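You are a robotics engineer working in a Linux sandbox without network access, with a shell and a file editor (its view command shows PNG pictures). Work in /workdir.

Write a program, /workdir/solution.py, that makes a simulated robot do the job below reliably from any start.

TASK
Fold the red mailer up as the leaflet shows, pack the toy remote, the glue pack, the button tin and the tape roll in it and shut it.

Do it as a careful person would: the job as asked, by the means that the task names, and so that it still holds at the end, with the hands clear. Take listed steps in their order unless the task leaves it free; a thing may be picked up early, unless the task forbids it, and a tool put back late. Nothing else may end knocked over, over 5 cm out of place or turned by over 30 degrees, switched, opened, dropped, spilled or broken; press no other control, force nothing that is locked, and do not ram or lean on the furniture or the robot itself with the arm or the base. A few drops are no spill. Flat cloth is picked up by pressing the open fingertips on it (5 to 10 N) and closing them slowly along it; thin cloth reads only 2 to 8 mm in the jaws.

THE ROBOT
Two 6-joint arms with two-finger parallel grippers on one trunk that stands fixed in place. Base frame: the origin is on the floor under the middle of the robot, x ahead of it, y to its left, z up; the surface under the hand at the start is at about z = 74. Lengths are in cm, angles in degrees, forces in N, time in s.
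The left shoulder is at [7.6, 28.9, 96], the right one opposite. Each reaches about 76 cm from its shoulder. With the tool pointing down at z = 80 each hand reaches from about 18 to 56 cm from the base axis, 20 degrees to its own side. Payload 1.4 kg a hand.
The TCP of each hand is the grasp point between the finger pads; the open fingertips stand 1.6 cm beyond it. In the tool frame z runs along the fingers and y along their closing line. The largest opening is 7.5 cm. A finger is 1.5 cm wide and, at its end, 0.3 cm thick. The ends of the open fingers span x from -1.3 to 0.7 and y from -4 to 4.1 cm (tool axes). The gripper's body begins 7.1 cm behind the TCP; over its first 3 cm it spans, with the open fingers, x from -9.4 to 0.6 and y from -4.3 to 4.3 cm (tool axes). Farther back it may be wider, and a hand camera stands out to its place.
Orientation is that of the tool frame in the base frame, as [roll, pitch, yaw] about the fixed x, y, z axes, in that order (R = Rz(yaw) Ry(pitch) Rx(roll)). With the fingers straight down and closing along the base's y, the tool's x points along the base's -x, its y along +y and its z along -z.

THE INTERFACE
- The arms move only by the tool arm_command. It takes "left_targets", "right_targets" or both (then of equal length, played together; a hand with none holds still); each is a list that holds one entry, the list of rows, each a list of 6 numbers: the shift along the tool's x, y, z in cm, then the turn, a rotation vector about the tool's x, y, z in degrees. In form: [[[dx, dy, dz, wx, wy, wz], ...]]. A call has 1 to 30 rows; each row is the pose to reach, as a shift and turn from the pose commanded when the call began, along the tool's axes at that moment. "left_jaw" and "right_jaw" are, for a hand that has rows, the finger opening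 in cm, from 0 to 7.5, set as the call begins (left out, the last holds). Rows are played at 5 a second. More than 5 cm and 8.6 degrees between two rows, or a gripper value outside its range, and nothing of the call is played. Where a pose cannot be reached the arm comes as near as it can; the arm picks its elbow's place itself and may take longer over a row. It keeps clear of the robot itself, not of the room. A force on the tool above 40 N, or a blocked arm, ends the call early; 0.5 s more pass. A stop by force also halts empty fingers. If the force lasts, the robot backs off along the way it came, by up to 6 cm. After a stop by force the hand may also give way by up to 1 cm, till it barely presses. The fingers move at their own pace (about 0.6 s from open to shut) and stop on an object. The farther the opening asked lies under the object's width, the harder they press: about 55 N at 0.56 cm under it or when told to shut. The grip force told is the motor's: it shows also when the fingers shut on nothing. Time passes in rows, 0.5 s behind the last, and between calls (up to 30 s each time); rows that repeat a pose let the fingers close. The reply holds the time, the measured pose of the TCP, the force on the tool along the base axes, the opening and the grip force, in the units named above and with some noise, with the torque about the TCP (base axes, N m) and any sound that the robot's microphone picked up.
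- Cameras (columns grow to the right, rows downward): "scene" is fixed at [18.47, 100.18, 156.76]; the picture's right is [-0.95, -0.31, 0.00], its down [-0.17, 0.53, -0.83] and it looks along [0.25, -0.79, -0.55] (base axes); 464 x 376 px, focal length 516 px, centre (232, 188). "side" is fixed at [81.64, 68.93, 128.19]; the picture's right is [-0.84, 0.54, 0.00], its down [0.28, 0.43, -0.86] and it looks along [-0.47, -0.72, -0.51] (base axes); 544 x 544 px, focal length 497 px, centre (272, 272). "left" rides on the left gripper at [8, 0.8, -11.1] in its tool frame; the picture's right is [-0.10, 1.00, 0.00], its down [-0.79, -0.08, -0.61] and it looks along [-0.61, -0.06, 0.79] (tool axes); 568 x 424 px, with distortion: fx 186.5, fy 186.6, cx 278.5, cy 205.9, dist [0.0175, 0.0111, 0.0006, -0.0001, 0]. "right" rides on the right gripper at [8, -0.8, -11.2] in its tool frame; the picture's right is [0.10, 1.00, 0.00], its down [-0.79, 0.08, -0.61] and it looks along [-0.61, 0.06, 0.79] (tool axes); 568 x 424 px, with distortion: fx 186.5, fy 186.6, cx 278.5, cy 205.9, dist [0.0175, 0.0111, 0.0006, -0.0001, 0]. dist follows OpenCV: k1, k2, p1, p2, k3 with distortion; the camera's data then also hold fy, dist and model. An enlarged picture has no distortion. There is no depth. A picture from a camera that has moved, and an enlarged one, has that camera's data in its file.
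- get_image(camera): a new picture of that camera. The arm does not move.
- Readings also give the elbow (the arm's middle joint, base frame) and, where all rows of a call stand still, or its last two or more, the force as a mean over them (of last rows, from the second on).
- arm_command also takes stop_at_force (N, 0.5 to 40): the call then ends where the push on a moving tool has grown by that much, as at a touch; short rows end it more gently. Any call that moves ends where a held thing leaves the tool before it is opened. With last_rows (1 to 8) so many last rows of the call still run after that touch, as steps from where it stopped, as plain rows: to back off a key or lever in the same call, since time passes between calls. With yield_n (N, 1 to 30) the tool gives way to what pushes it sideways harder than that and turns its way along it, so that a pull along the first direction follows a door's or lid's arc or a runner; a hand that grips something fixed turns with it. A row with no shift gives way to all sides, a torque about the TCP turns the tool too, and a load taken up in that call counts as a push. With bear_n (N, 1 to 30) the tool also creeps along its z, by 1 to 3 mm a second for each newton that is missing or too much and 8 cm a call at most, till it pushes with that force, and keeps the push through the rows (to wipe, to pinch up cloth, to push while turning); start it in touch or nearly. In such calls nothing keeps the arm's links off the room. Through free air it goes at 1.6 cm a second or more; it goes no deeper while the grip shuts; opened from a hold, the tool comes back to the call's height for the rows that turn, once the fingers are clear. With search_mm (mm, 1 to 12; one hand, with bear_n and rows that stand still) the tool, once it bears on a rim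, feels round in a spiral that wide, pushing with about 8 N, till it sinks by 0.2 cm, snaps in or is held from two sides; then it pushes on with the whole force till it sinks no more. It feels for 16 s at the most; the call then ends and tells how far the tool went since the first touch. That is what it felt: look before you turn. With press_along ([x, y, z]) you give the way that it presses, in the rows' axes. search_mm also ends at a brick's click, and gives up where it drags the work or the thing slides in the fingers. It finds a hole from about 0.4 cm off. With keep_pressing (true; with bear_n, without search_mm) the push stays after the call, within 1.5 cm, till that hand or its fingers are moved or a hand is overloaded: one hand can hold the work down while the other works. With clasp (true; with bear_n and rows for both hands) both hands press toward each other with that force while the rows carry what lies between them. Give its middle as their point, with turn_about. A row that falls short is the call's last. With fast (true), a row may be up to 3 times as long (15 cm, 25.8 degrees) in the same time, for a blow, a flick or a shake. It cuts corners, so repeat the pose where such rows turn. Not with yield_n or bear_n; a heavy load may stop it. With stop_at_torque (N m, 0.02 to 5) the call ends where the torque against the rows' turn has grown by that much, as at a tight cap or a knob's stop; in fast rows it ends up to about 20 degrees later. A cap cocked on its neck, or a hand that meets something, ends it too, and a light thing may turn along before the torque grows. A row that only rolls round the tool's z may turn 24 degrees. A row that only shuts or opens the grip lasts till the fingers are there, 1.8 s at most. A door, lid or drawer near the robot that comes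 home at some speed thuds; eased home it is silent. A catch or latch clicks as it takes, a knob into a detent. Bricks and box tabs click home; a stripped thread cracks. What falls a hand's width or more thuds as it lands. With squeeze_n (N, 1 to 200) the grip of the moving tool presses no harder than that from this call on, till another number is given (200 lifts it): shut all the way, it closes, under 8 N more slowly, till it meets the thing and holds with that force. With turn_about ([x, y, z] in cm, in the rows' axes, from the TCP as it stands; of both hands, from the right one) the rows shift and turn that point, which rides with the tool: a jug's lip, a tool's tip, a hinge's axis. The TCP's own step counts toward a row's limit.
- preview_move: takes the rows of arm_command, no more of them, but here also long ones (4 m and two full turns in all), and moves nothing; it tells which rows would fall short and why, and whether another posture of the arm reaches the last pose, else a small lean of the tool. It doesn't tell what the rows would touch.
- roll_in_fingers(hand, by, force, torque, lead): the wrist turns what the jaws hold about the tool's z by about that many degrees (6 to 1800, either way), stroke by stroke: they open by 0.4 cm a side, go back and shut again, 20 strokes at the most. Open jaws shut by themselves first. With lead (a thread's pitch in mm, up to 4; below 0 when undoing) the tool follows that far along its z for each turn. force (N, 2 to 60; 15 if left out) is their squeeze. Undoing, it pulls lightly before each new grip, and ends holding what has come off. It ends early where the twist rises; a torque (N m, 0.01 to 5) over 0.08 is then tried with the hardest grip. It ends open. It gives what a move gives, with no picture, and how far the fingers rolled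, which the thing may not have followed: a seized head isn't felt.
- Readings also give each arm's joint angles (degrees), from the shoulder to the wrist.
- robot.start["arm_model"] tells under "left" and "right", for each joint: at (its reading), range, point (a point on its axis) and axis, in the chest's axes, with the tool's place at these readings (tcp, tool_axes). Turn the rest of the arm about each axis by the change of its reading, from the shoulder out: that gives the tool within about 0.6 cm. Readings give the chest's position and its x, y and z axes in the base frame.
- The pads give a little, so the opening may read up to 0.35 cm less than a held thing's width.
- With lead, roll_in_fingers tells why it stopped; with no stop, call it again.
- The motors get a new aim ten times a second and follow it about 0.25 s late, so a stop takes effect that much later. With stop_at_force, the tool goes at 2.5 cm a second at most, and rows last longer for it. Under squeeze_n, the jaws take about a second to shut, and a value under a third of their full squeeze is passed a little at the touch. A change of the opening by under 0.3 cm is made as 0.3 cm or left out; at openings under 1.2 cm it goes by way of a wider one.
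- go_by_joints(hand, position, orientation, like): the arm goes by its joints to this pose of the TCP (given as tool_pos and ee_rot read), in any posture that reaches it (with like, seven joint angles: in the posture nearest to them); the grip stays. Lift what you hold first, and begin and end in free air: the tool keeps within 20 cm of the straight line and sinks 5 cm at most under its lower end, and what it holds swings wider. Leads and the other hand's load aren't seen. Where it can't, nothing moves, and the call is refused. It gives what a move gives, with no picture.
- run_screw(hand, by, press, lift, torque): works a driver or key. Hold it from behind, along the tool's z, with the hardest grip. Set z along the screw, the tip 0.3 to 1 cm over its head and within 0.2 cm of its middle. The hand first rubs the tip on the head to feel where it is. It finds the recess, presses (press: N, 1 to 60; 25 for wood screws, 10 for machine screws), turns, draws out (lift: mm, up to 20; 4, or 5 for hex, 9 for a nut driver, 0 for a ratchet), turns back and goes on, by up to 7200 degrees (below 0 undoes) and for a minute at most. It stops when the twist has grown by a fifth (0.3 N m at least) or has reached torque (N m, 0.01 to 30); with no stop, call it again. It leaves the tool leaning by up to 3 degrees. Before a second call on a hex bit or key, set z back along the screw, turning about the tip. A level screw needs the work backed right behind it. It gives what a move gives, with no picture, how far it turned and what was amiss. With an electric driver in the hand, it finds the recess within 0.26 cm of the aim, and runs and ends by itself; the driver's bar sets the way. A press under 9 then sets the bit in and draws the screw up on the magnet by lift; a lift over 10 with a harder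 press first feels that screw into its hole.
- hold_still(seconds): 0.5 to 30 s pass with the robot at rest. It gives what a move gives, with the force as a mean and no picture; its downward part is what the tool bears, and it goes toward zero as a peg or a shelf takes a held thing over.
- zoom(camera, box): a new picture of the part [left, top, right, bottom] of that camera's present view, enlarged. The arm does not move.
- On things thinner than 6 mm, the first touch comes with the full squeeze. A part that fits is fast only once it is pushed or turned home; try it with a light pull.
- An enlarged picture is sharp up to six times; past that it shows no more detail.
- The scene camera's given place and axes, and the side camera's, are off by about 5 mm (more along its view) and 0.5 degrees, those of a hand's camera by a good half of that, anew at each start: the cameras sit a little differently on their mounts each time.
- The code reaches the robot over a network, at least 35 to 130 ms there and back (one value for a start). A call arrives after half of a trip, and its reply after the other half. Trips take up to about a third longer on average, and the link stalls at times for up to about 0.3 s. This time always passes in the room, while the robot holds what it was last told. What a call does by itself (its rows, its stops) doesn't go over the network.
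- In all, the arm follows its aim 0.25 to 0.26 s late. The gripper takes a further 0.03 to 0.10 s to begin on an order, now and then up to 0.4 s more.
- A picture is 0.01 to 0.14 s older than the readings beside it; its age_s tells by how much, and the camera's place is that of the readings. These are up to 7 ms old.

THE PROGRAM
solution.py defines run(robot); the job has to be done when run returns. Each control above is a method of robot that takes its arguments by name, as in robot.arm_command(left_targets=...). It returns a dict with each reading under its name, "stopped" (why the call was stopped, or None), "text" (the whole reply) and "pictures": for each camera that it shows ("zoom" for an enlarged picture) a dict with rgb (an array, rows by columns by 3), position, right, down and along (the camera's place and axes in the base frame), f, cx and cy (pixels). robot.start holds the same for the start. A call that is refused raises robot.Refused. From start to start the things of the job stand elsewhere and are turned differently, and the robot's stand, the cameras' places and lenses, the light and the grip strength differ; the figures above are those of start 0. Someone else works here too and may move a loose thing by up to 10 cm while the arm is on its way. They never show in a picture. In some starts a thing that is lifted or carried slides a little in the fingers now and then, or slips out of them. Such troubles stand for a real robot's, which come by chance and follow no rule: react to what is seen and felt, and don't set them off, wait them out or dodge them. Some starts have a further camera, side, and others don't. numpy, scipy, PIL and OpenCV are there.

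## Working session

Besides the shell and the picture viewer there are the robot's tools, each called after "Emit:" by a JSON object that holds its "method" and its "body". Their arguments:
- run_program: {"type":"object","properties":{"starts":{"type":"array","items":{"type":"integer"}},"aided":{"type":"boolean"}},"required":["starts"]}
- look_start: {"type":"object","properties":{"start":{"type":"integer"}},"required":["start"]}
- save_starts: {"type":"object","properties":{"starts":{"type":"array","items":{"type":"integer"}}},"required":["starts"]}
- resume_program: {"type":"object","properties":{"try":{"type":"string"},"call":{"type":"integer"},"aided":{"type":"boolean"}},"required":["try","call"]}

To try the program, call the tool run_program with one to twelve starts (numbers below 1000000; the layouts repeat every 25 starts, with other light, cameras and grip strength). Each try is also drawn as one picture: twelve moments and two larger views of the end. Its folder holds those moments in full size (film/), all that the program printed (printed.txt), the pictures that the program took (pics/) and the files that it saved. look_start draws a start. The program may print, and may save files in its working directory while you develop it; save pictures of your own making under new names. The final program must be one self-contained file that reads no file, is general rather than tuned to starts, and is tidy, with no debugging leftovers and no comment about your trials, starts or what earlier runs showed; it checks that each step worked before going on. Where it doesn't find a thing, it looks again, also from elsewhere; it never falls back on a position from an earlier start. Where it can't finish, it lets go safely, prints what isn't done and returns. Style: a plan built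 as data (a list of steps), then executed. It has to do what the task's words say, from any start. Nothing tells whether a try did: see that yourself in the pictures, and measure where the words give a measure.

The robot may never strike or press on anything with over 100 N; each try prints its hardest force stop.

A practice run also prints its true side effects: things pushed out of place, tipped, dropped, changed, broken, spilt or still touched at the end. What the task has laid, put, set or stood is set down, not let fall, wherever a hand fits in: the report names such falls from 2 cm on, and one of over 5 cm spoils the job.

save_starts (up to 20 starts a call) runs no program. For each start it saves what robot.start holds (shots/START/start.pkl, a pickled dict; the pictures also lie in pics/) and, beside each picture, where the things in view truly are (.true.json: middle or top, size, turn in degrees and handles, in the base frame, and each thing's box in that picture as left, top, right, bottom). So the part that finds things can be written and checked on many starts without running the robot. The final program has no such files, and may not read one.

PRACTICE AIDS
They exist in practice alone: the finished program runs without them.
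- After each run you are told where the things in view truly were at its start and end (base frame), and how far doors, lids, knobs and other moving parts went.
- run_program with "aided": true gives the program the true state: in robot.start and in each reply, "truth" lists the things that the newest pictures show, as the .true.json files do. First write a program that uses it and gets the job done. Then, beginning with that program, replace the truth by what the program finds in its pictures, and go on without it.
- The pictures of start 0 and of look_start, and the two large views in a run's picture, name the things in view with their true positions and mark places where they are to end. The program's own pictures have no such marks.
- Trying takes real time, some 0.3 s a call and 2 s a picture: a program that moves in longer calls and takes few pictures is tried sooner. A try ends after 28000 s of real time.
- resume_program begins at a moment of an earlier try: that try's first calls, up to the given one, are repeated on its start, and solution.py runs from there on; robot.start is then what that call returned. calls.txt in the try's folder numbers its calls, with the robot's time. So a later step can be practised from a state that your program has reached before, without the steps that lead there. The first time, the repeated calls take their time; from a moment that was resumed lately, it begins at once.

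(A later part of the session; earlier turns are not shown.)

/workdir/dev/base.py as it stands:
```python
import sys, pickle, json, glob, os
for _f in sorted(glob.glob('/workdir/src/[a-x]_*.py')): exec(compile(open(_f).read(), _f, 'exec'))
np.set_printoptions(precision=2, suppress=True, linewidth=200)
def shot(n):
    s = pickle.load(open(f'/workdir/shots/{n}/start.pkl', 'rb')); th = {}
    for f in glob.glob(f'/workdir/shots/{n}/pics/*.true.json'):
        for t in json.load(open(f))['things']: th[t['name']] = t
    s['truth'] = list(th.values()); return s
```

```bash
cd /workdir; cat src/y_plan.py src/z_run.py dev/dbg.py dev/exp.py dev/exp_r.py dev/mk.sh dev/lg.sh dev/rs.sh dev/sub.py
```

```text
# ---------------------------------------------------------------- when a step fails

def let_go(job):
    """Sets down what is carried, opens the hands and draws them back."""
    for side, arm in job.arms.items():
        with contextlib.suppress(Failed, job.robot.Refused):
            if job.carrier == side and arm.width > 1.4:
                job.move({side: pose((TABLE + MAT + GRIP_HEIGHT - at(arm.goal, TIP)[2]) * Z) @ arm.goal}, step=1, stop_at_force=12)
        with contextlib.suppress(Failed, job.robot.Refused):
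            job.move({side: arm.now()}, {side: min(7.5, arm.width + 2.5)}, hold=3, squeeze_n=200)
        with contextlib.suppress(Failed, job.robot.Refused):
            height = at(arm.goal, TIP)[2] - TABLE
            if height < 12 or abs(at(inv(job.place) @ arm.goal, TIP)[0]) < 16:
                back = arm.goal @ pose(-4 * Z)
                job.move({side: [back, pose(np.clip(12 - height, 0, 8) * Z) @ back]}, step=1.5)
    job.holder = job.carrier = None
    for side, arm in job.arms.items():
        with contextlib.suppress(Failed, job.robot.Refused):
            job.rejoin(side)
            job.park(side)


def recover(job):
    """Lets go, looks how the mailer now lies and stands, and brings it back to its place if it has been moved."""
    let_go(job)
    if job.room is None:
        return
    job.settled = False
    job.locate(*sorted(job.loose))
    if not near(job.place, job.home, 2.5, 6) and job.angles.get('lid', 0) < 20:
        if job.angles.get('front', 0) < 55:
            square_up(job)
        else:
            recentre(job, 'right' if job.place[1, 3] < job.home[1, 3] else 'left')
            let_go(job)
    job.settled = True


# ---------------------------------------------------------------- the plan

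TRIES = 4
# what is to be done, how many steps to go back by if it fails, the action and its arguments
PLAN = [
    ('find the blank and calibrate the hands on it', 0, survey),
    ('square the blank up', 0, square_up),
    ('lift the right front ear', 0, lift_ear, 'right'),
    ('lift the front wall', 1, lift_front, 'right'),
    ('stand the front wall up', 2, stand_front, 'right'),
    ('fold the left front ear in', 0, fold_front_ear, 'left'),
    ('fold the left back ear in', 0, fold_back_ear, 'left'),
    ('loosen the left side', 0, loosen_strip, 'left'),
    ('put the blank straight', 0, recentre, 'right'),
    ('fold the right front ear in', 0, fold_front_ear, 'right'),
    ('fold the right back ear in', 0, fold_back_ear, 'right'),
    ('loosen the right side', 0, loosen_strip, 'right'),
    ('put the blank straight again', 0, recentre, 'left'),
    ('raise the back wall', 0, raise_back, 'right'),
    ('roll the right side wall in', 1, close_side, 'right'),
    ('let go of the back wall', 0, leave_back, 'right'),
    ('roll the left side wall in', 0, close_side, 'left'),
    ('let go of the tray', 0, finish_tray),
    ('pack the toy remote', 0, pack, 'toy remote'),
    ('pack the glue pack', 0, pack, 'glue pack'),
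    ('pack the button tin', 0, pack, 'button tin'),
    ('pack the tape roll', 0, pack, 'tape roll'),
    ('fold the left wing in', 0, fold_wing, 'left'),
    ('fold the right wing in', 0, fold_wing, 'right'),
    ('crease the tuck flap', 0, crease_tuck, 'right'),
    ('shut the lid', 0, shut_lid, 'right'),
]


def execute(job, number=0):
    """Works through the plan; after a failure it lets go, looks again and retries. Returns the steps that are not done."""
    failures, shaken = [0] * len(PLAN), False
    while number < len(PLAN):
        what, back, action, *arguments = PLAN[number]
        try:
            if shaken:
                recover(job)
            action(job, *arguments)
            number, shaken = number + 1, False
        except (Failed, job.robot.Refused, np.linalg.LinAlgError, ValueError, cv2.error) as trouble:
            print(f'Trying to {what}: {trouble}.')
            failures[number] += 1
            if failures[number] == TRIES:
                let_go(job)
                break
            number, shaken = number - back, True
    return [step[0] for step in PLAN[number:]]


def run(robot):
    left_to_do = execute(Job(robot))
    print('Not done: ' + '; '.join(left_to_do) + '.' if left_to_do else 'The mailer is folded, packed and shut.')

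import pickle, os, sys, time, traceback
from PIL import Image
np.set_printoptions(precision=2, suppress=True, linewidth=200)
TNAME = {'front wall': 'front', 'back wall': 'back', 'lid': 'lid', 'tuck flap': 'tuck'}
for _s in SIDES:
    for _a, _b in (('front ear', 'front ear'), ('back ear', 'back ear'), ('outer wall', 'outer'), ('wall top', 'top'), ('inner wall', 'inner'), ('lid wing', 'wing')): TNAME[_s + ' ' + _a] = _s + ' ' + _b
SHORT = lambda n: ''.join(w[0] for w in n.split()).upper() if ' ' in n else n
LOG = []
def say(*a): LOG.append(' '.join(map(str, a))); open('log.txt', 'a').write(LOG[-1] + '\n')
def caller():
    f = sys._getframe(2); out = []
    while f and f.f_code.co_name not in ('drive', 'run', 'go', 'execute'):
        if f.f_code.co_name not in ('move', 'play', 'call', 'park', 'pinch', 'locate'): out.append('%s:%d' % (f.f_code.co_name, f.f_lineno - f.f_code.co_firstlineno))
        f = f.f_back
    return '<'.join(out)
class Dev(Job):
    snaps = True
    def __init__(s, robot):
        Job.__init__(s, robot); s.calls = 0; s.ang = {}; s.things = {}; s.trueM = None; s.gauge = np.eye(4); s.lags = []; s.pics = []; s.t = 0
        s.fixed = {k: {a: b for a, b in c.items() if a != 'rgb'} for k, c in robot.start['pictures'].items() if k in ('scene', 'side')}; s.absorb(robot.start)
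    def absorb(s, r):
        t = r.get('truth') or []
        for x in t:
            old = s.things.get(x['name'])
            if old and x['name'] in SIZES and np.linalg.norm(np.subtract(old['centre'], x['centre'])) > 1.5 and min(a.width for a in s.arms.values()) < 9: say('   moved', x['name'], old['centre'], '->', x['centre'], x['yaw'], x['tilt'])
            s.things[x['name']] = x
            if x['name'] == 'red mailer': s.trueM = pose([*x['centre'][:2], TABLE], rot(Z, x['yaw'])); s.lift = (x['centre'][2] - 74.15, x['tilt'])
        s.ang.update({TNAME[x['name'][11:]]: x['now'] for x in t if 'now' in x})
    def call(s, name, **kw):
        r = Job.call(s, name, **kw); s.calls += 1; s.absorb(r); s.t = r.get('t', s.t)
        if 'left_tool_pos' in r:
            for line in r['text'].split('\n'):
                key = line.split(':')[0]
                if not (key.startswith(('left_', 'right_', 'chest')) or key == 't' or 'joints allow' in key or not key): say('  !! call', s.calls, caller(), line[:170])
            s.lags.append({k: dict(call=s.calls, told=a.inverse(a.told)[0], read=a.inverse(a.read)[0], head=a.heading.copy(), push=a.push, plan=a.planned) for k, a in s.arms.items()})
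        return r
    def row(s, arm, goal, push):
        T = Job.row(s, arm, goal, push)
        if arm.margin < 0: say('  IK', caller(), arm.side, 'margin %.0f' % arm.margin, arm.planned.round(0))
        return T
    def state(s):
        if s.trueM is None: return ''
        D = inv(s.place) @ s.gauge @ s.trueM
        return ' '.join('%s=%.0f' % (SHORT(k), s.ang[k]) for k in PANELS if abs(s.ang.get(k, 0)) >= 1.5 and (k in s.loose or abs(s.ang[k] - s.angles.get(k, 0)) > 2.5)) + ' d(%.1f %.1f %.0f)' % (D[0, 3], D[1, 3], heading(D)) + (' up%.1f/%d' % s.lift if s.lift[0] > 0.25 or s.lift[1] > 1 else '')
    def snap(s, name, p=(0, 0, 4), size=44):
        cam = 'side' if 'side' in s.fixed else 'scene'; c = s.fixed[cam]; q = at(inv(camera_pose(c)) @ s.place, p); u, v = c['cx'] + c['f'] * q[0] / q[2], c['cy'] + c['f'] * q[1] / q[2]; h = size * c['f'] / q[2] / 2
        W, H = 2 * c['cx'], 2 * c['cy']
        r = s.call('zoom', camera=cam, box=[int(max(0, u - h)), int(max(0, v - h * H / W)), int(min(W, u + h)), int(min(H, v + h * H / W))])
        Image.fromarray(r['pictures']['zoom']['rgb']).save('s%03d_%s.jpg' % (s.calls, name), quality=88)
    def move(s, paths, *a, **k):
        who = caller()
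        try: Job.move(s, paths, *a, **k)
        finally:
            near = [x for x in paths if at(s.arms[x].goal, TIP)[2] < TABLE + 8 or s.arms[x].push.any() or 'tuck' in who or 'lid' in who]
            if s.snaps and near and not who.startswith(('survey', 'square_up')): s.snap(who.split('<')[0].replace(':', '_'))
            if not who.startswith('survey'): say('  [%d %s]' % (s.calls, who), s.state() if s.snaps and near else '', *['|%s e%s w%.2f' % (x[0], (at(inv(s.place) @ s.arms[x].now(), TIP) - at(inv(s.place) @ s.arms[x].goal, TIP)).round(1).tolist(), s.arms[x].width) + s.force(x) for x in paths])
    def force(s, x):
        a = s.arms[x]
        if not a.push.any(): return ''
        T, P, A = a.forward(a.q); lag = a.inverse(a.told)[0] - a.inverse(a.read)[0] - SAG * weight_torques(T, P, A); tau = (lag - a.play * a.heading * 0.7) / GIVE
        J = np.array([joint_torques(P, A, at(T, TIP), e) for e in np.eye(3)] + list(A.T / 100)).T; W = 1 / (a.play / GIVE); S = np.array([9, 9, 9, 15, 15, 15.])
        w = S * np.linalg.solve((J * S).T * W ** 2 @ (J * S) + np.eye(6) * .25, (J * S).T * W ** 2 @ tau)
        return ' F%s' % (s.place[:3, :3].T @ w[:3]).round(1).tolist()
    def locate(s, *unknown):
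        before = (s.place, dict(s.angles), sorted(s.loose | set(unknown)), unknown); s.seen = []
        try: return Job.locate(s, *unknown)
        finally:
            pickle.dump(dict(views=s.seen, before=before, after=(s.place, dict(s.angles)), true=(s.gauge @ s.trueM if s.trueM is not None else None, dict(s.ang)), things=s.things, gauge=s.gauge, arms={k: (a.now(), a.width, a.q) for k, a in s.arms.items()}), open('v%03d.pkl' % s.calls, 'wb'))
            say('  <%d locate %s t=%.0f> (%.1f %.1f %.0f) ag %.2f' % (s.calls, caller(), s.t, *s.place[:2, 3], heading(s.place), AG[-1] if AG else 0), s.state(), '| err', *['%s%+.0f' % (SHORT(k), s.angles.get(k, 0) - s.ang.get(k, 0)) for k in before[2] if abs(s.angles.get(k, 0) - s.ang.get(k, 0)) > 1.5])
    def mark(s, name):
        s.wait(0.5); d = {k: v for k, v in s.__dict__.items() if k not in ('robot', 'seen')}; pickle.dump({**d, "arms": {k: a.__dict__ for k, a in s.arms.items()}}, open("state_%s.pkl" % name, "wb"))
AG = []; _fit_mailer = fit_mailer; _calibrate = calibrate; _View = View; CUR = []
def fit_mailer(*a, **k): r = _fit_mailer(*a, **k); AG.append(r[2]); return r
class View(_View):
    def __init__(v, camera, picture, place):
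        _View.__init__(v, camera, picture, place)
        if CUR and hasattr(CUR[0], 'seen') and picture is not CUR[0].scene_picture: CUR[0].seen.append((camera, picture, place))
def calibrate(job, sightings):
    t = time.time(); r = _calibrate(job, sightings)
    if len(sightings) > 4:
        if job.trueM is not None:
            a = np.subtract(*(job.things['red mailer %s inner wall' % k]['centre'] for k in SIDES[::-1])) if all('red mailer %s inner wall' % k in job.things for k in SIDES) else job.trueM[:3, 0]
            job.gauge = job.place @ inv(on_table(*job.trueM[:2, 3], math.degrees(math.atan2(a[1], a[0]))))
        say('  cal', len(sightings), 'misfit med %.1f max %.1f' % (np.median(r), max(r)), 'gauge', at(job.gauge, (40, 0, 74)) - (40, 0, 74), '%.1f' % heading(job.gauge), 't %.1f' % (time.time() - t))
        pickle.dump(dict(sightings=sightings, views=job.seen, place=job.place, things=job.things, gauge=job.gauge, errors={k: a.errors for k, a in job.arms.items()}, start=job.robot.start), open('cal.pkl', 'wb'))
    return r
def resume(robot, path):
    G = Dev.__new__(Dev); G.__dict__.update(pickle.load(open(path, 'rb'))); G.robot = robot
    for k, d in list(G.arms.items()): G.arms[k] = Arm.__new__(Arm); G.arms[k].__dict__.update(d)
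    return G
_spot = spot; _fit_thing = fit_thing; _recover = recover; NF = [0]
def thing_error(job, name, T):
    t = job.things.get(name)
    if T is None or not t: return ''
    true = job.gauge @ pose(np.array(t['centre']) - Z * SIZES[name][2] / 2, rot(Z, t['yaw']))
    return 'err %s%s' % ((T[:3, 3] - true[:3, 3]).round(1).tolist(), ' %.0f' % wrap(heading(T) - heading(true), 180) if SIZES[name][0] > 5 else '')
def keep(job, view, name, guesses, tag):
    NF[0] += 1; v = [v for v in job.seen if v[2] is view.place][-1:]
    pickle.dump(dict(views=v, name=name, guesses=guesses, things=job.things, gauge=job.gauge, place=job.place), open('%s%03d%s.pkl' % (tag, job.calls, view.camera[0]), 'wb'))
def spot(job, view, name, guesses=()):
    q, T = _spot(job, view, name, guesses); keep(job, view, name, guesses, 'g')
    if q > .25 or len(guesses): say('  spot', job.calls, caller(), view.camera[0], 'q %.2f' % q, '' if T is None else T[:3, 3].round(1).tolist(), thing_error(job, name, T))
    return q, T
def fit_thing(view, name, guess, *a):
    q, T = _fit_thing(view, name, guess, *a)
    if sys._getframe(1).f_code.co_name == 'put_in':
        job = CUR[0]; keep(job, view, name, [guess], 'h'); say('  inhand', job.calls, 'q %.2f' % q, 'shift', (inv(guess) @ T)[:2, 3].round(1).tolist(), 'guess', thing_error(job, name, guess), 'fit', thing_error(job, name, T))
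    return q, T
def recover(job):
    say('== recover call', job.calls); _recover(job); say('== recovered call', job.calls)
class Enough(Exception): pass
def drive(job, first=0, last=99):
    CUR[:] = [job]; job.seen = []
    for k, v in dict(packed={}, carrier=None, settled=first > 1, astray=set()).items(): job.__dict__.setdefault(k, v)
    def wrapped(n, what, step):
        def go(job, *args):
            if job.calls != calls0: job.mark('%02d' % n)
            if n > last: raise Enough()
            say('== %d %s call %d t %.0f' % (n, what, job.calls, job.t))
            try: step(job, *args)
            except Exception as e: say('FAILED', job.calls, repr(e), traceback.format_exc(limit=-2) if not isinstance(e, Failed) else ''); job.snap('failed'); raise
        return go
    calls0 = job.calls; PLAN[:] = [(what, back, wrapped(n, what, step), *args) for n, (what, back, step, *args) in enumerate(PLAN)]
    try: rest = execute(job, first); print('not done: ' + rest[0] if rest else 'all done', 't %.0f' % job.t)
    except Enough: print('done', last)
    except Exception as e: say(traceback.format_exc(limit=-3)); print('CRASH', repr(e))
    say('== end call', job.calls); job.snap('end')
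    pickle.dump(job.lags, open('lags.pkl', 'wb'))
def run(robot):
    drive(Dev(robot))
def run(robot):
    drive(resume(robot, '/workdir/runs/082_start3/state_18.pkl'), 18, 25)
#!/bin/bash
cd /workdir; cat src/[a-y]_*.py dev/dbg.py dev/${1:-exp.py} > solution.py; python3 -c "import ast;ast.parse(open('/workdir/solution.py').read())"
#!/bin/bash
# lg.sh run start [from-step [to-step]] : compact log
f=/workdir/runs/$1_start$2/log.txt
awk -v a=${3:-0} -v b=${4:-99} '/^== [0-9]/{n=$2} n>=a && n<=b' $f | sed 's/<[a-z_]*:[0-9]*//g; s/, / /g; s/-0\.0\b/0/g; s/\b0\.0\b/0/g; s/\b0\././g' | cut -c1-${W:-170}
#!/bin/bash
# rs.sh run start saved-step [first [last]] : build a resume program, print the call to resume from
cd /workdir; printf "def run(robot):\n    drive(resume(robot, '/workdir/runs/$1_start$2/state_%02d.pkl'), ${4:-$3}, ${5:-99})\n" $3 > dev/exp_r.py; bash dev/mk.sh exp_r.py; grep "^== $3 " runs/$1_start$2/log.txt
def sub(path, pairs):
    path = '/workdir/' + path; s = open(path).read()
    for a, b in pairs:
        assert s.count(a) == 1, (path, a, s.count(a)); s = s.replace(a, b)
    open(path, 'w').write(s)
def between(path, start, end, new):
    path = '/workdir/' + path; s = open(path).read(); assert s.count(start) == 1, (start, s.count(start))
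    i = s.index(start); j = s.index(end, i + 1) if end else len(s); open(path, 'w').write(s[:i] + new + s[j:])
```

```bash
cd /workdir; W=200 bash dev/lg.sh 093 2 13 14 | grep -v "stops so far" | head -70; ls runs/093_start2 | grep '^s[23]' | tr '\n' ' '
```

```text
== 13 raise the back wall call 261 t 297
  [263 hold_wall:8] front=89 LT=11 RO=10 d(.1 -.1 0) |l e[0 .1 -.1] w0.25 F[.1 -.1 -7.9]
  [265 take_back_ear:1] front=89 LT=11 RO=10 d(0 -.1 0) |r e[0 .1 .1] w3.00
  [267 take_back_ear:2] front=89 LT=11 RO=10 d(0 -.1 0) |r e[.2 -.1 0] w3.00
  [269 take_back_ear:3] front=89 LT=11 RO=10 d(0 -.1 0) |r e[-.1 .1 .1] w0.21
  [271 turn_back:1] front=89 back=40 LT=11 RO=10 d(0 -.1 0) |r e[-.4 0 .1] w0.21 F[.3 .4 -9.5]
  [273 release_wall:3] front=89 LT=11 RO=10 d(0 -.1 0) |l e[0 0 -.1] w0.25
  [274 release_wall:4]  |l e[-.1 .1 0] w2.95
  <277 locate raise_back:11 t=314> (39.0 .4 -91) ag .71 front=86 back=40 LT=11 RO=10 d(0 -.1 -1) | err tuck-7
  [279 take_back_ear:1] front=86 back=40 LT=11 RO=10 d(0 -.1 -1) |l e[0 .2 0] w2.95
  [281 take_back_ear:2] front=86 back=40 LT=11 RO=10 d(0 -.1 -1) |l e[-.1 -.1 .1] w2.95
  [283 take_back_ear:3] front=86 back=40 LT=11 RO=10 d(0 -.1 0) |l e[.1 .2 0] w0.21
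  [285 raise_back:13] front=86 back=40 LT=11 RO=10 d(0 -.1 0) |l e[.1 .2 0] w0.21 F[0 .5 -8.9] |r e[-.1 -.1 .2] w0.21
  [286 leave_back_ear:2]  |r e[0 .1 0] w3.02
  [288 turn_back:1] front=86 back=87 LT=11 RO=10 d(0 0 0) |l e[.4 .1 .3] w0.21 F[-.2 .8 -13.0]
  <291 locate raise_back:20 t=327> (39.0 .2 -91) ag .84 front=86 back=87 LT=11 RO=10 d(-.1 -.1 -0) | err tuck-2
== 14 roll the right side wall in call 292 t 329
  [294 roll_strip:8] front=86 back=88 LBE=90 LT=11 RO=10 d(-.1 -.1 1) |r e[.1 -.1 0] w0.00 |l e[.3 .1 .3] w0.21 F[.2 .5 -12.2]
  [296 roll_strip:10] front=86 back=88 LBE=91 LT=11 RFE=89 RO=88 RI=4 d(-.3 -.3 -1) |r e[-.6 .1 .2] w0.00 F[-.8 .2 -.5] |l e[.3 0 .3] w0.21 F[.8 1.0 -13.1]
  [298 roll_strip:12] front=86 back=88 LBE=92 LT=11 RFE=90 RBE=90 RO=90 RT=11 RI=8 d(-.3 -.4 -2) |r e[.4 -.1 .1] w2.98 F[-2.5 .6 -1.4]
  [301 roll_strip:13] front=86 back=88 LBE=92 LT=11 RFE=90 RBE=90 RO=90 RT=99 RI=45 d(-.3 -.4 -1) |r e[-.6 -.5 -.1] w3.02 F[1.3 .4 -3.4]
  [303 roll_strip:20] front=86 back=88 LBE=92 LT=11 RFE=90 RBE=90 RO=90 RT=99 RI=60 d(-.3 -.4 -1) |r e[-.4 -.3 .1] w3.02 F[1.8 1.5 -4.6]
  [305 stroke_side:6] front=86 back=88 LBE=91 LT=11 RFE=90 RO=90 RT=68 RI=112 d(-.3 -.3 -1) |r e[-.3 0 -.2] w0.85 |l e[.2 .1 .3] w0.21 F[-.2 1.2 -13.7]
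  [307 stroke_side:9] front=86 back=88 LBE=91 LT=11 RFE=90 RO=90 RT=70 RI=110 d(-.3 -.3 -0) |r e[-.1 .1 .3] w0.85
  [309 stroke_side:10] front=86 back=88 LBE=91 LT=11 RFE=90 RO=90 RT=70 RI=110 d(-.3 -.3 -0) |r e[0 0 1.4] w0.85
  [311 stroke_side:12] front=86 back=88 LBE=91 LT=11 RFE=90 RO=90 RT=70 RI=109 d(-.3 -.3 -0) |r e[.1 .1 -.1] w2.35
  [313 stroke_side:13] front=86 back=88 LBE=91 LT=11 RFE=90 RO=90 RT=70 RI=110 d(-.3 -.3 -0) |r e[0 0 0] w0.86
  [315 stroke_side:15] front=86 back=88 LBE=91 LT=11 RFE=90 RO=90 RT=70 RI=109 d(-.3 -.3 -0) |r e[0 -.1 0] w2.96
  [316 close_side:12]  |r e[.1 .1 0] w2.96
  [317 close_side:15]  |r e[-.1 0 .1] w0.00
  [319 close_side:16] front=86 back=88 LBE=91 LT=11 RT=70 RI=108 d(-.3 -.3 -0) |r e[-.3 .1 .7] w0.00 F[-.6 2.2 -15.6]
  [320 close_side:17]  |r e[0 0 0] w0.00
  [321 close_side:15]  |r e[-.1 -.1 0] w0.00
  [323 close_side:16] front=86 back=88 LBE=91 LT=11 RT=70 RI=108 d(-.3 -.3 -0) |r e[-.4 .2 .7] w0.00 F[-.5 1.8 -19.4]
  [324 close_side:17]  |r e[.2 .1 0] w0.00
  [325 close_side:15]  |r e[0 0 0] w0.00
  [327 close_side:16] front=86 back=88 LBE=91 LT=11 RT=70 RI=108 d(-.3 -.3 -0) |r e[-.4 .1 .6] w0.00 F[-.5 2.2 -19.4]
  [328 close_side:17]  |r e[0 .1 0] w0.00
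  [329 close_side:15]  |r e[-.1 0 0] w0.00
  [331 close_side:16] front=86 back=88 LBE=91 LT=11 RT=70 RI=107 d(-.3 -.3 -0) |r e[-.5 .1 .7] w0.00 F[.3 1.1 -20.5]
  [332 close_side:17]  |r e[.1 .2 .1] w0.00
  [333 close_side:18]  |r e[0 .1 .1] w0.00
FAILED 333 Failed('the tabs of the side wall did not click home') 
== recover call 334
  [336 let_go:7] front=86 back=81 LT=11 RT=70 RI=108 d(-.4 -.3 -0) |l e[.3 .3 .4] w2.70
  [337 let_go:12]  |l e[.1 .1 .1] w2.70
  [338 let_go:7]  |r e[0 0 0] w2.50
  [339 let_go:17]  |l e[0 .2 0] w2.70
  [340 let_go:17]  |r e[0 0 .1] w2.50
  <343 locate recover:6 t=405> (38.7 .6 -91) ag .87 front=86 back=81 LT=11 RT=70 RI=108 d(-.1 0 -0) | err back-2 front+89 lid+3 tuck-3
== recovered call 343
== 13 raise the back wall call 344 t 406
== 14 roll the right side wall in call 345 t 408
  IK hold_wall:4 left margin -9 [  8.  64.  58.  97.  38. -42.]
  IK hold_wall:4 left margin -21 [  9.  74.  45. 109.  36. -50.]
  IK hold_wall:4 left margin -38 [ 11.  87.  24. 126.  34. -59.]
  IK hold_wall:4 left margin -44 [ 13.  90.  24. 132.  34. -68.]
  IK hold_wall:4 left margin -50 [ 15.  93.  24. 138.  34. -78.]
  IK hold_wall:4 left margin -57 [ 17.  96.  24. 145.  35. -87.]
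  IK hold_wall:4 left margin -54 [ 17.  98.  24. 142.  35. -87.]
  IK hold_wall:4 left margin -55 [ 17. 100.  24. 141.  35. -87.]
  IK hold_wall:4 left margin -57 [ 17. 100.  24. 140.  35. -87.]
  IK hold_wall:4 left margin -58 [ 17. 101.  24. 140.  35. -87.]
  !! call 346 hold_wall:4 stopped in row 19 (left hand): the force on the tool passed its limit at 50 N (the readings are from after the stop); the commanded pose is now the measured one
  [347 hold_wall:4] front=86 back=46 LT=11 RT=46 RI=54 d(3.1 -2.2 -2) up1.3/14 |l e[0 0 0] w2.98
FAILED 347 Failed('an arm was stopped on its way') 
== recover call 348
  IK let_go:7 left margin -1 [ 10.  86.  24.  84.  33. -64.]
  [350 let_go:7] front=86 back=45 LT=11 RT=46 RI=54 d(3.2 -2.1 -2) up1.5/16 |l e[.1 -.6 .7] w5.42
  IK let_go:12 left margin -5 [  9.  85.  24.  87.  33. -66.]
s205_fold_front_ear_12.jpg s207_fold_front_ear_13.jpg s210_fold_front_ear_14.jpg s212_fold_front_ear_16.jpg s219_hold_wall_8.jpg s221_fold_back_ear_10.jpg s223_fold_back_ear_12.jpg s225_fold_back_ear_13.jpg s227_fold_back_ear_14.jpg s229_fold_back_ear_15.jpg s236_hold_wall_8.jpg s238_loosen_strip_8.jpg s240_loosen_strip_9.jpg s242_loosen_strip_10.jpg s244_loosen_strip_11.jpg s252_hold_wall_8.jpg s257_recentre_8.jpg s263_hold_wall_8.jpg s265_take_back_ear_1.jpg s267_take_back_ear_2.jpg s269_take_back_ear_3.jpg s271_turn_back_1.jpg s273_release_wall_3.jpg s279_take_back_ear_1.jpg s281_take_back_ear_2.jpg s283_take_back_ear_3.jpg s285_raise_back_13.jpg s288_turn_back_1.jpg s294_roll_strip_8.jpg s296_roll_strip_10.jpg s298_roll_strip_12.jpg s301_roll_strip_13.jpg s303_roll_strip_20.jpg s305_stroke_side_6.jpg s307_stroke_side_9.jpg s309_stroke_side_10.jpg s311_stroke_side_12.jpg s313_stroke_side_13.jpg s315_stroke_side_15.jpg s319_close_side_16.jpg s323_close_side_16.jpg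 s327_close_side_16.jpg s331_close_side_16.jpg s334_failed.jpg s336_let_go_7.jpg s347_hold_wall_4.jpg s348_failed.jpg s350_let_go_7.jpg s383_end.jpg 
```

```bash
cd /workdir; cat tools/mont.py; cat /tmp/show.py; ls tools; cat dev/t9.py; cat dev/t6.py
```

```text
import sys
from PIL import Image
def mont(files, cols, out, scale=1.0):
    ims=[Image.open(f).convert('RGB') for f in files]
    ims=[i.resize((int(i.width*scale),int(i.height*scale)),Image.LANCZOS) for i in ims]
    W=max(i.width for i in ims);H=max(i.height for i in ims)
    rows=(len(ims)+cols-1)//cols
    M=Image.new('RGB',(W*cols,H*rows))
    for j,i in enumerate(ims): M.paste(i,((j%cols)*W,(j//cols)*H))
    M.save(out)
if __name__=='__main__':
    mont(sys.argv[4:],int(sys.argv[2]),sys.argv[1],float(sys.argv[3]))
import pickle, sys, numpy as np
from PIL import Image
out=[]
for f in sys.argv[2:]:
    d=pickle.load(open(f,'rb'))
    for cam,pic,place in d['views']:
        im=Image.fromarray(pic['rgb']).convert('RGB'); c=Image.new('RGB',(568,424)); c.paste(im,(0,0)); out.append(c)
cols=3; rows=(len(out)+cols-1)//cols
M=Image.new('RGB',(568*cols,424*rows))
for i,im in enumerate(out): M.paste(im,(568*(i%cols),424*(i//cols)))
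M.save(sys.argv[1])
mont.py
pr.sh
exec(open('/workdir/dev/base.py').read()); import time
class J: pass
for f in sys.argv[1:]:
    d = pickle.load(open(f, 'rb')); job = J(); job.place = d['place']
    for i, v in enumerate(d['views']):
        V = View(*v); out = []
        for name in SIZES:
            t0 = time.time(); q, T = spot(job, V, name); t = d['things'][name]; true = d['gauge'] @ pose(np.array(t['centre']) - Z * SIZES[name][2] / 2, rot(Z, t['yaw']))
            if q > .25: out.append('%s %.2f %s%s' % (name.split()[-1], q, (T[:3, 3] - true[:3, 3]).round(1).tolist(), ' %.0f' % wrap(heading(T) - heading(true), 180) if SIZES[name][0] > 5 else ''))
        print(f.split('start')[1], v[0][0], *out, sep=' | ')
exec(open('/workdir/dev/base.py').read()); import time
for f in sys.argv[1:]:
    d = pickle.load(open(f, 'rb')); V = [View(*v) for v in d['views']][-3:]; place, ang, loose, unk = d['before']; t = time.time()
    for rough in (0.5, 4):
        P, A, ag = fit_mailer(V, place, ang, loose, unk, rough)
        if ag > 0.6: break
    D = inv(P) @ d['true'][0]
    print(f[-22:], 'rough', rough, 'ag %.2f' % ag, 'd', D[:2, 3], '%.0f' % heading(D), {k: (round(A.get(k, 0)), round(d['true'][1].get(k, 0))) for k in loose}, '%.1fs' % (time.time() - t))
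```

```bash
cd /workdir; for s in 1 4 5; do echo "--- $s"; W=170 bash dev/lg.sh 093 $s 14 16 | grep -v "stops so far" | grep -E "stroke_side|close_side|roll_strip:(13|20)|click" | sed 's/front=[0-9]* back=[0-9]*//' | cut -c1-150; done; python3 tools/mont.py /tmp/m.png 3 1 runs/093_start2/s301* runs/093_start2/s305* runs/093_start2/s309* runs/093_start2/s315* runs/093_start2/s319* runs/093_start2/s334*
```

```text
--- 1
  [301 roll_strip:13]  LBE=91 LO=9 RFE=90 RBE=90 RO=90 RT=99 RI=42 d(-.1 -.3 -1) |r e[-.6 -.5 -.3] w3.01 F[1.5 .6 -3.6]
  [303 roll_strip:20]  LBE=91 LO=9 RFE=90 RBE=90 RO=90 RT=99 RI=59 d(-.1 -.3 -1) |r e[-.2 -.3 -.2] w3.01 F[1.9 .9 -3.5]
  [305 stroke_side:6]  LBE=90 LO=9 RFE=90 RO=90 RT=68 RI=112 d(-.2 -.2 -1) |r e[-.1 0 -.5] w0.84 |l e[.4 -.1 .3] w0.21 F[-.2 2.0 -13.6]
  [307 stroke_side:9]  LBE=90 LO=8 RFE=90 RO=90 RT=69 RI=111 d(-.2 -.2 0) |r e[-.1 0 0] w0.88
  !! call 308 stroke_side:10 heard: click click
  [309 stroke_side:10]  LBE=90 LO=8 RFE=90 RO=90 RT=82 RI=99 d(-.2 -.2 0) |r e[-.1 -.2 -.3] w0.91
  [311 stroke_side:15]  LBE=90 LO=8 RFE=90 RO=90 RT=82 RI=98 d(-.2 -.2 0) |r e[.1 .1 0] w3.01
  [312 close_side:12]  |r e[0 .1 .2] w3.01
  [313 close_side:18]  |r e[-.1 -.1 0] w3.01
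  <316 locate close_side:21 t=383> (38.8 .3 -92) ag .86  LBE=90 LO=8 d(.1 -.1 1) | err front-4
  [343 roll_strip:13]  LFE=90 LBE=90 LO=90 LT=99 LI=43 d(.1 0 0) |l e[.5 -.7 -.3] w3.01 F[-1.4 .9 -3.7]
  [345 roll_strip:20]  LFE=90 LBE=90 LO=90 LT=99 LI=60 d(.1 0 0) |l e[.2 -.6 -.3] w3.01 F[-2.0 1.2 -3.2]
  [347 stroke_side:6]  LFE=90 LO=90 LT=71 LI=109 d(-.1 .1 0) |l e[-.1 -.3 -.4] w0.84 |r e[-.3 .1 .1] w0.24 F[1.2 -.2 -10.9]
  [349 stroke_side:9]  LFE=90 LO=90 LT=69 LI=109 d(-.1 .1 0) |l e[0 .1 .2] w0.98
  !! call 350 stroke_side:10 heard: click click
  [351 stroke_side:10]  LFE=90 LO=90 LT=80 LI=100 d(-.1 .1 0) |l e[-.1 -1.0 -.4] w0.94
  [353 stroke_side:15]  LFE=90 LO=90 LT=80 LI=99 d(-.1 .1 0) |l e[.3 .2 .2] w3.04
  [354 close_side:12]  |l e[0 0 .2] w3.04
  [355 close_side:18]  |l e[0 .1 0] w3.04
  <358 locate close_side:21 t=439> (38.9 .6 -93) ag .86  d(.1 0 0) | err
--- 4
  [266 roll_strip:13]  LBE=92 LO=9 RFE=90 RBE=90 RO=90 RT=99 RI=45 d(-.4 -.3 -2) |r e[-.6 -.3 -.1] w3.00 F[1.4 .3 -3.6]
  [268 roll_strip:20]  LBE=92 LO=9 RFE=90 RBE=90 RO=90 RT=99 RI=60 d(-.4 -.3 -2) |r e[-.3 -.1 0] w3.02 F[2.0 .4 -2.9]
  [270 stroke_side:6]  LBE=92 LO=9 RFE=90 RO=90 RT=69 RI=111 d(-.3 -.2 -1) |r e[-.2 0 -.3] w0.84 |l e[.3 -.1 .1] w0.21 F[-.4 1.0 -12.7]
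  [272 stroke_side:9]  LBE=92 LO=9 RFE=90 RO=90 RT=69 RI=111 d(-.4 -.2 -1) |r e[-.1 0 0] w0.86
  [274 stroke_side:10]  LBE=92 LO=9 RFE=90 RO=90 RT=70 RI=110 d(-.3 -.2 -1) |r e[0 0 1.2] w0.86
  [276 stroke_side:12]  LBE=92 LO=9 RFE=89 RO=89 RT=76 RI=95 d(-.3 -.2 -1) |r e[-.2 .2 0] w2.45
  [278 stroke_side:13]  LBE=91 LO=9 RFE=89 RO=89 RT=72 RI=101 d(-.3 -.2 -1) |r e[-.4 .3 .1] w1.52
  [280 stroke_side:15]  LBE=91 LO=9 RFE=89 RO=89 RT=71 RI=95 d(-.3 -.2 -1) |r e[-.2 .3 .1] w3.02
  [282 stroke_side:6]  LBE=92 LO=9 RFE=90 RO=90 RT=68 RI=112 d(-.1 -.4 -1) |r e[0 .1 -.8] w0.86 |l e[.4 -.2 .1] w0.21 F[-.3 1.9 -13.4]
  [284 stroke_side:9]  LBE=92 LO=9 RFE=90 RO=90 RT=68 RI=112 d(-.1 -.4 -1) |r e[0 0 -.8] w0.86
  !! call 285 stroke_side:10 stopped in row 6 (right hand): the held thing left the tool; the commanded pose is now the measured one
  [287 stroke_side:10]  LBE=91 LO=9 RFE=90 RO=90 RT=68 RI=112 d(.1 -.5 -1) |r e[.2 -.1 .1] w0.84
  [289 stroke_side:12]  LBE=90 LO=9 RFE=89 RO=89 RT=72 RI=97 d(.1 -.4 -1) |r e[-.1 .1 .1] w2.45
  [291 stroke_side:13]  LBE=90 LO=9 RFE=89 RO=89 RT=72 RI=101 d(.1 -.4 -1) |r e[-.2 .1 .1] w1.54
  [293 stroke_side:15]  LBE=90 LO=9 RFE=89 RO=89 RT=73 RI=93 d(.1 -.4 -1) |r e[-.1 0 -.1] w3.02
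  [295 stroke_side:6]  LBE=92 LO=9 RFE=90 RO=90 RT=68 RI=112 d(.1 -.5 -1) |r e[.2 -.1 -.9] w0.84 |l e[.5 -.4 0] w0.21 F[-.5 2.3 -13.8]
  [297 stroke_side:9]  LBE=93 LO=9 RFE=90 RO=90 RT=68 RI=112 d(0 -.7 -2) up0.3/2 |r e[-.1 -.6 -.7] w0.93
  !! call 298 stroke_side:10 heard: click click
  [299 stroke_side:10]  LBE=92 LO=9 RFE=90 RO=90 RT=81 RI=100 d(.1 -.7 -2) |r e[-.2 -.6 -.1] w0.91
  [301 stroke_side:15]  LBE=91 LO=9 RFE=90 RO=90 RT=81 RI=99 d(.1 -.6 -2) |r e[-.1 .1 .1] w3.02
  [302 close_side:12]  |r e[.1 -.1 -.3] w3.02
  [303 close_side:18]  |r e[0 -.2 -.1] w3.02
  <306 locate close_side:21 t=396> (40.2 .2 -90) ag .90  LBE=91 LO=9 d(-.1 .1 0) | err tuck+2
  [333 roll_strip:13]  LFE=90 LBE=90 LO=90 LT=99 LI=52 d(.1 -.1 -1) |l e[.2 -1.2 -.9] w3.00 F[-1.5 -.1 -1.0]
  [335 roll_strip:20]  LFE=90 LO=90 LT=98 LI=60 d(.1 -.1 -1) |l e[.1 -.9 -.5] w3.02 F[-1.9 1.4 -3.1]
  [337 stroke_side:6]  LFE=90 LO=90 LT=72 LI=108 d(0 .1 0) |l e[-.2 -.7 -.8] w0.84 |r e[.2 0 -.2] w0.25 F[-1.3 -.4 -13.1]
  !! call 338 stroke_side:9 heard: click click
  [339 stroke_side:9]  LFE=90 LO=90 LT=81 LI=100 d(0 .1 0) |l e[0 0 -.2] w0.89
  [341 stroke_side:10]  LFE=90 LO=90 LT=81 LI=100 d(0 .1 -1) |l e[-.1 -.2 .9] w0.86
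  [343 stroke_side:15]  LFE=90 LO=90 LT=81 LI=98 d(0 .1 -1) |l e[-.1 -.3 -.5] w2.94
  [344 close_side:12]  |l e[-.3 -.1 -.3] w2.94
  [345 close_side:18]  |l e[-.1 -.1 -.3] w2.94
  <348 locate close_side:21 t=454> (40.3 .7 -89) ag .87  d(.1 0 -1) | err back+3 front-2 lid-5 tuck+7
--- 5
  [301 roll_strip:13]  LBE=92 LT=4 RFE=90 RBE=90 RO=90 RT=100 RI=44 d(-.3 -.5 -2) |r e[-.6 -.5 -.3] w3.00 F[1.6 -.1 -2.5]
  [303 roll_strip:20]  LBE=92 LT=4 RFE=90 RBE=90 RO=90 RT=99 RI=60 d(-.3 -.5 -2) |r e[-.3 -.4 -.1] w3.00 F[1.9 1.2 -3.6]
  [305 stroke_side:6]  LBE=91 LT=4 RFE=90 RO=90 RT=69 RI=111 d(-.2 -.4 -1) |r e[-.1 .1 -.3] w0.85 |l e[0 .1 .3] w0.20 F[.3 1.0 -13.2]
  [307 stroke_side:9]  LBE=91 LT=4 RFE=90 RO=90 RT=71 RI=109 d(-.2 -.3 -1) |r e[-.2 0 -.2] w0.88
  [309 stroke_side:10]  LBE=90 LT=4 RFE=90 RO=90 RT=77 RI=103 d(0 -.2 0) |r e[.1 -.9 -.5] w0.93
  [311 stroke_side:12]  LT=4 RFE=90 RO=90 RT=78 RI=102 d(0 -.1 0) |r e[-.1 .3 .1] w2.42
  [313 stroke_side:13]  LBE=90 LT=4 RFE=90 RO=90 RT=79 RI=101 d(-.1 -.2 0) |r e[0 .1 0] w0.93
  [315 stroke_side:15]  LBE=90 LT=4 RFE=89 RO=90 RT=79 RI=100 d(-.1 -.2 0) |r e[-.1 .1 0] w3.02
  [316 close_side:12]  |r e[-.1 .3 .1] w3.02
  [317 close_side:15]  |r e[0 -.1 0] w0.00
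  !! call 318 close_side:16 heard: click click
  [319 close_side:16]  LBE=90 LT=4 RT=86 RI=94 d(-.1 -.2 0) |r e[-.4 0 .5] w0.00 F[-.3 1.2 -13.8]
  [320 close_side:17]  |r e[-.3 .2 0] w0.00
  [321 close_side:18]  |r e[0 .2 .1] w0.00
  <324 locate close_side:21 t=395> (39.2 4.2 -91) ag .82  LBE=90 LT=4 RT=86 RI=94 d(-.1 -.1 -0) | err
  [351 roll_strip:13]  LFE=90 LBE=90 LO=90 LT=99 LI=43 RT=86 RI=94 d(.2 0 -1) |l e[.6 -.3 -.2] w3.00 F[-1.4 -.4 -2.0]
  [353 roll_strip:20]  LFE=90 LBE=90 LO=90 LT=99 LI=60 RT=86 RI=94 d(.2 0 -1) |l e[.2 -.2 -.2] w3.02 F[-1.9 0 -2.3]
  [355 stroke_side:6]  LFE=90 LO=90 LT=72 LI=108 RT=86 RI=94 d(.1 0 0) |l e[0 -.3 -.6] w0.85 |r e[-.1 0 .1] w0.25 F[-1.1 -.3 -13.9]
  [357 stroke_side:9]  LFE=90 LO=90 LT=78 LI=102 RT=86 RI=94 d(.1 0 0) |l e[0 .1 .2] w0.95
  !! call 358 stroke_side:10 heard: click click
  [359 stroke_side:10]  LFE=90 LO=90 LT=81 LI=99 RT=86 RI=94 d(.1 0 0) |l e[.2 -1.2 -.7] w0.95
  [361 stroke_side:15]  LFE=90 LO=90 LT=81 LI=98 RT=86 RI=94 d(.1 0 0) |l e[.1 .1 -.1] w3.05
  [362 close_side:12]  |l e[0 .1 .1] w3.05
  [363 close_side:18]  |l e[0 .2 0] w3.05
  <366 locate close_side:21 t=452> (39.4 4.3 -89) ag .83  RT=86 RI=94 d(0 -.1 -1) | err back+2 lid-3
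```

View /tmp/m.png

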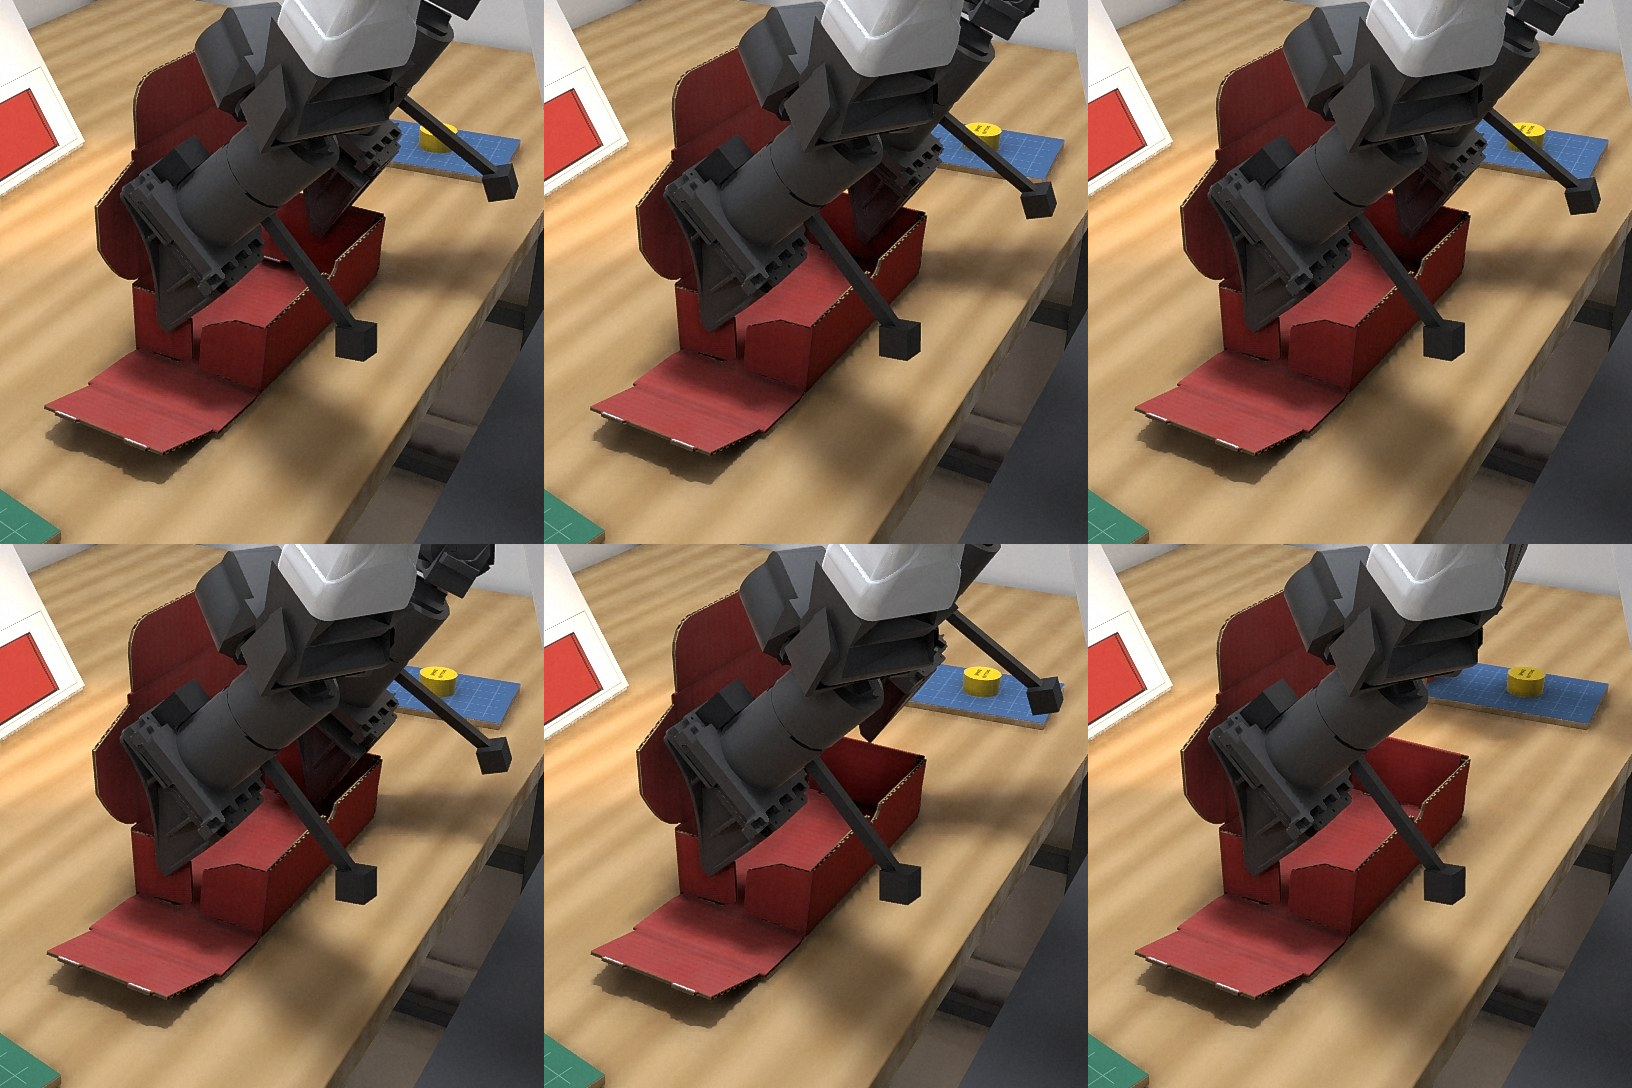

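```bash
cd /workdir; sed -n 300,316p runs/093_start2/calls.txt | cut -c1-260; ls runs/093_start2 | grep -v '^s[0-9]' | tr '\n' ' '; ls runs | tail -22 | tr '\n' ' '
```

```text
300 350.1 s arm_command
301 350.1 s zoom
302 352.9 s arm_command
303 353.0 s zoom
304 355.8 s arm_command
305 356.0 s zoom
306 357.4 s arm_command
307 357.4 s zoom
308 360.9 s arm_command
309 360.9 s zoom
310 362.3 s arm_command
311 362.4 s zoom
312 364.7 s arm_command
313 364.8 s zoom
314 366.0 s arm_command
315 366.0 s zoom
316 367.8 s arm_command
cal.pkl calls.txt film film.png lags.pkl log.txt pics printed.txt solution.py state_01.pkl state_02.pkl state_03.pkl state_04.pkl state_05.pkl state_06.pkl state_07.pkl state_08.pkl state_09.pkl state_10.pkl state_11.pkl state_12.pkl state_13.pkl state_14.pkl v038.pkl v044.pkl v050.pkl v059.pkl v068.pkl v087.pkl v099.pkl v117.pkl v129.pkl v143.pkl v160.pkl v174.pkl v182.pkl v187.pkl v202.pkl v216.pkl v233.pkl v247.pkl v255.pkl v260.pkl v277.pkl v291.pkl v343.pkl v357.pkl v364.pkl v371.pkl v378.pkl 080_start3 081_start3 082_start0 082_start3 082_start7 082_start8 083_start7 084_start3 085_start3 086_start3 087_start3 088_start0 089_start7 090_start7 091_start7 092_start7 093_start1 093_start10 093_start2 093_start4 093_start5 093_start6 
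```

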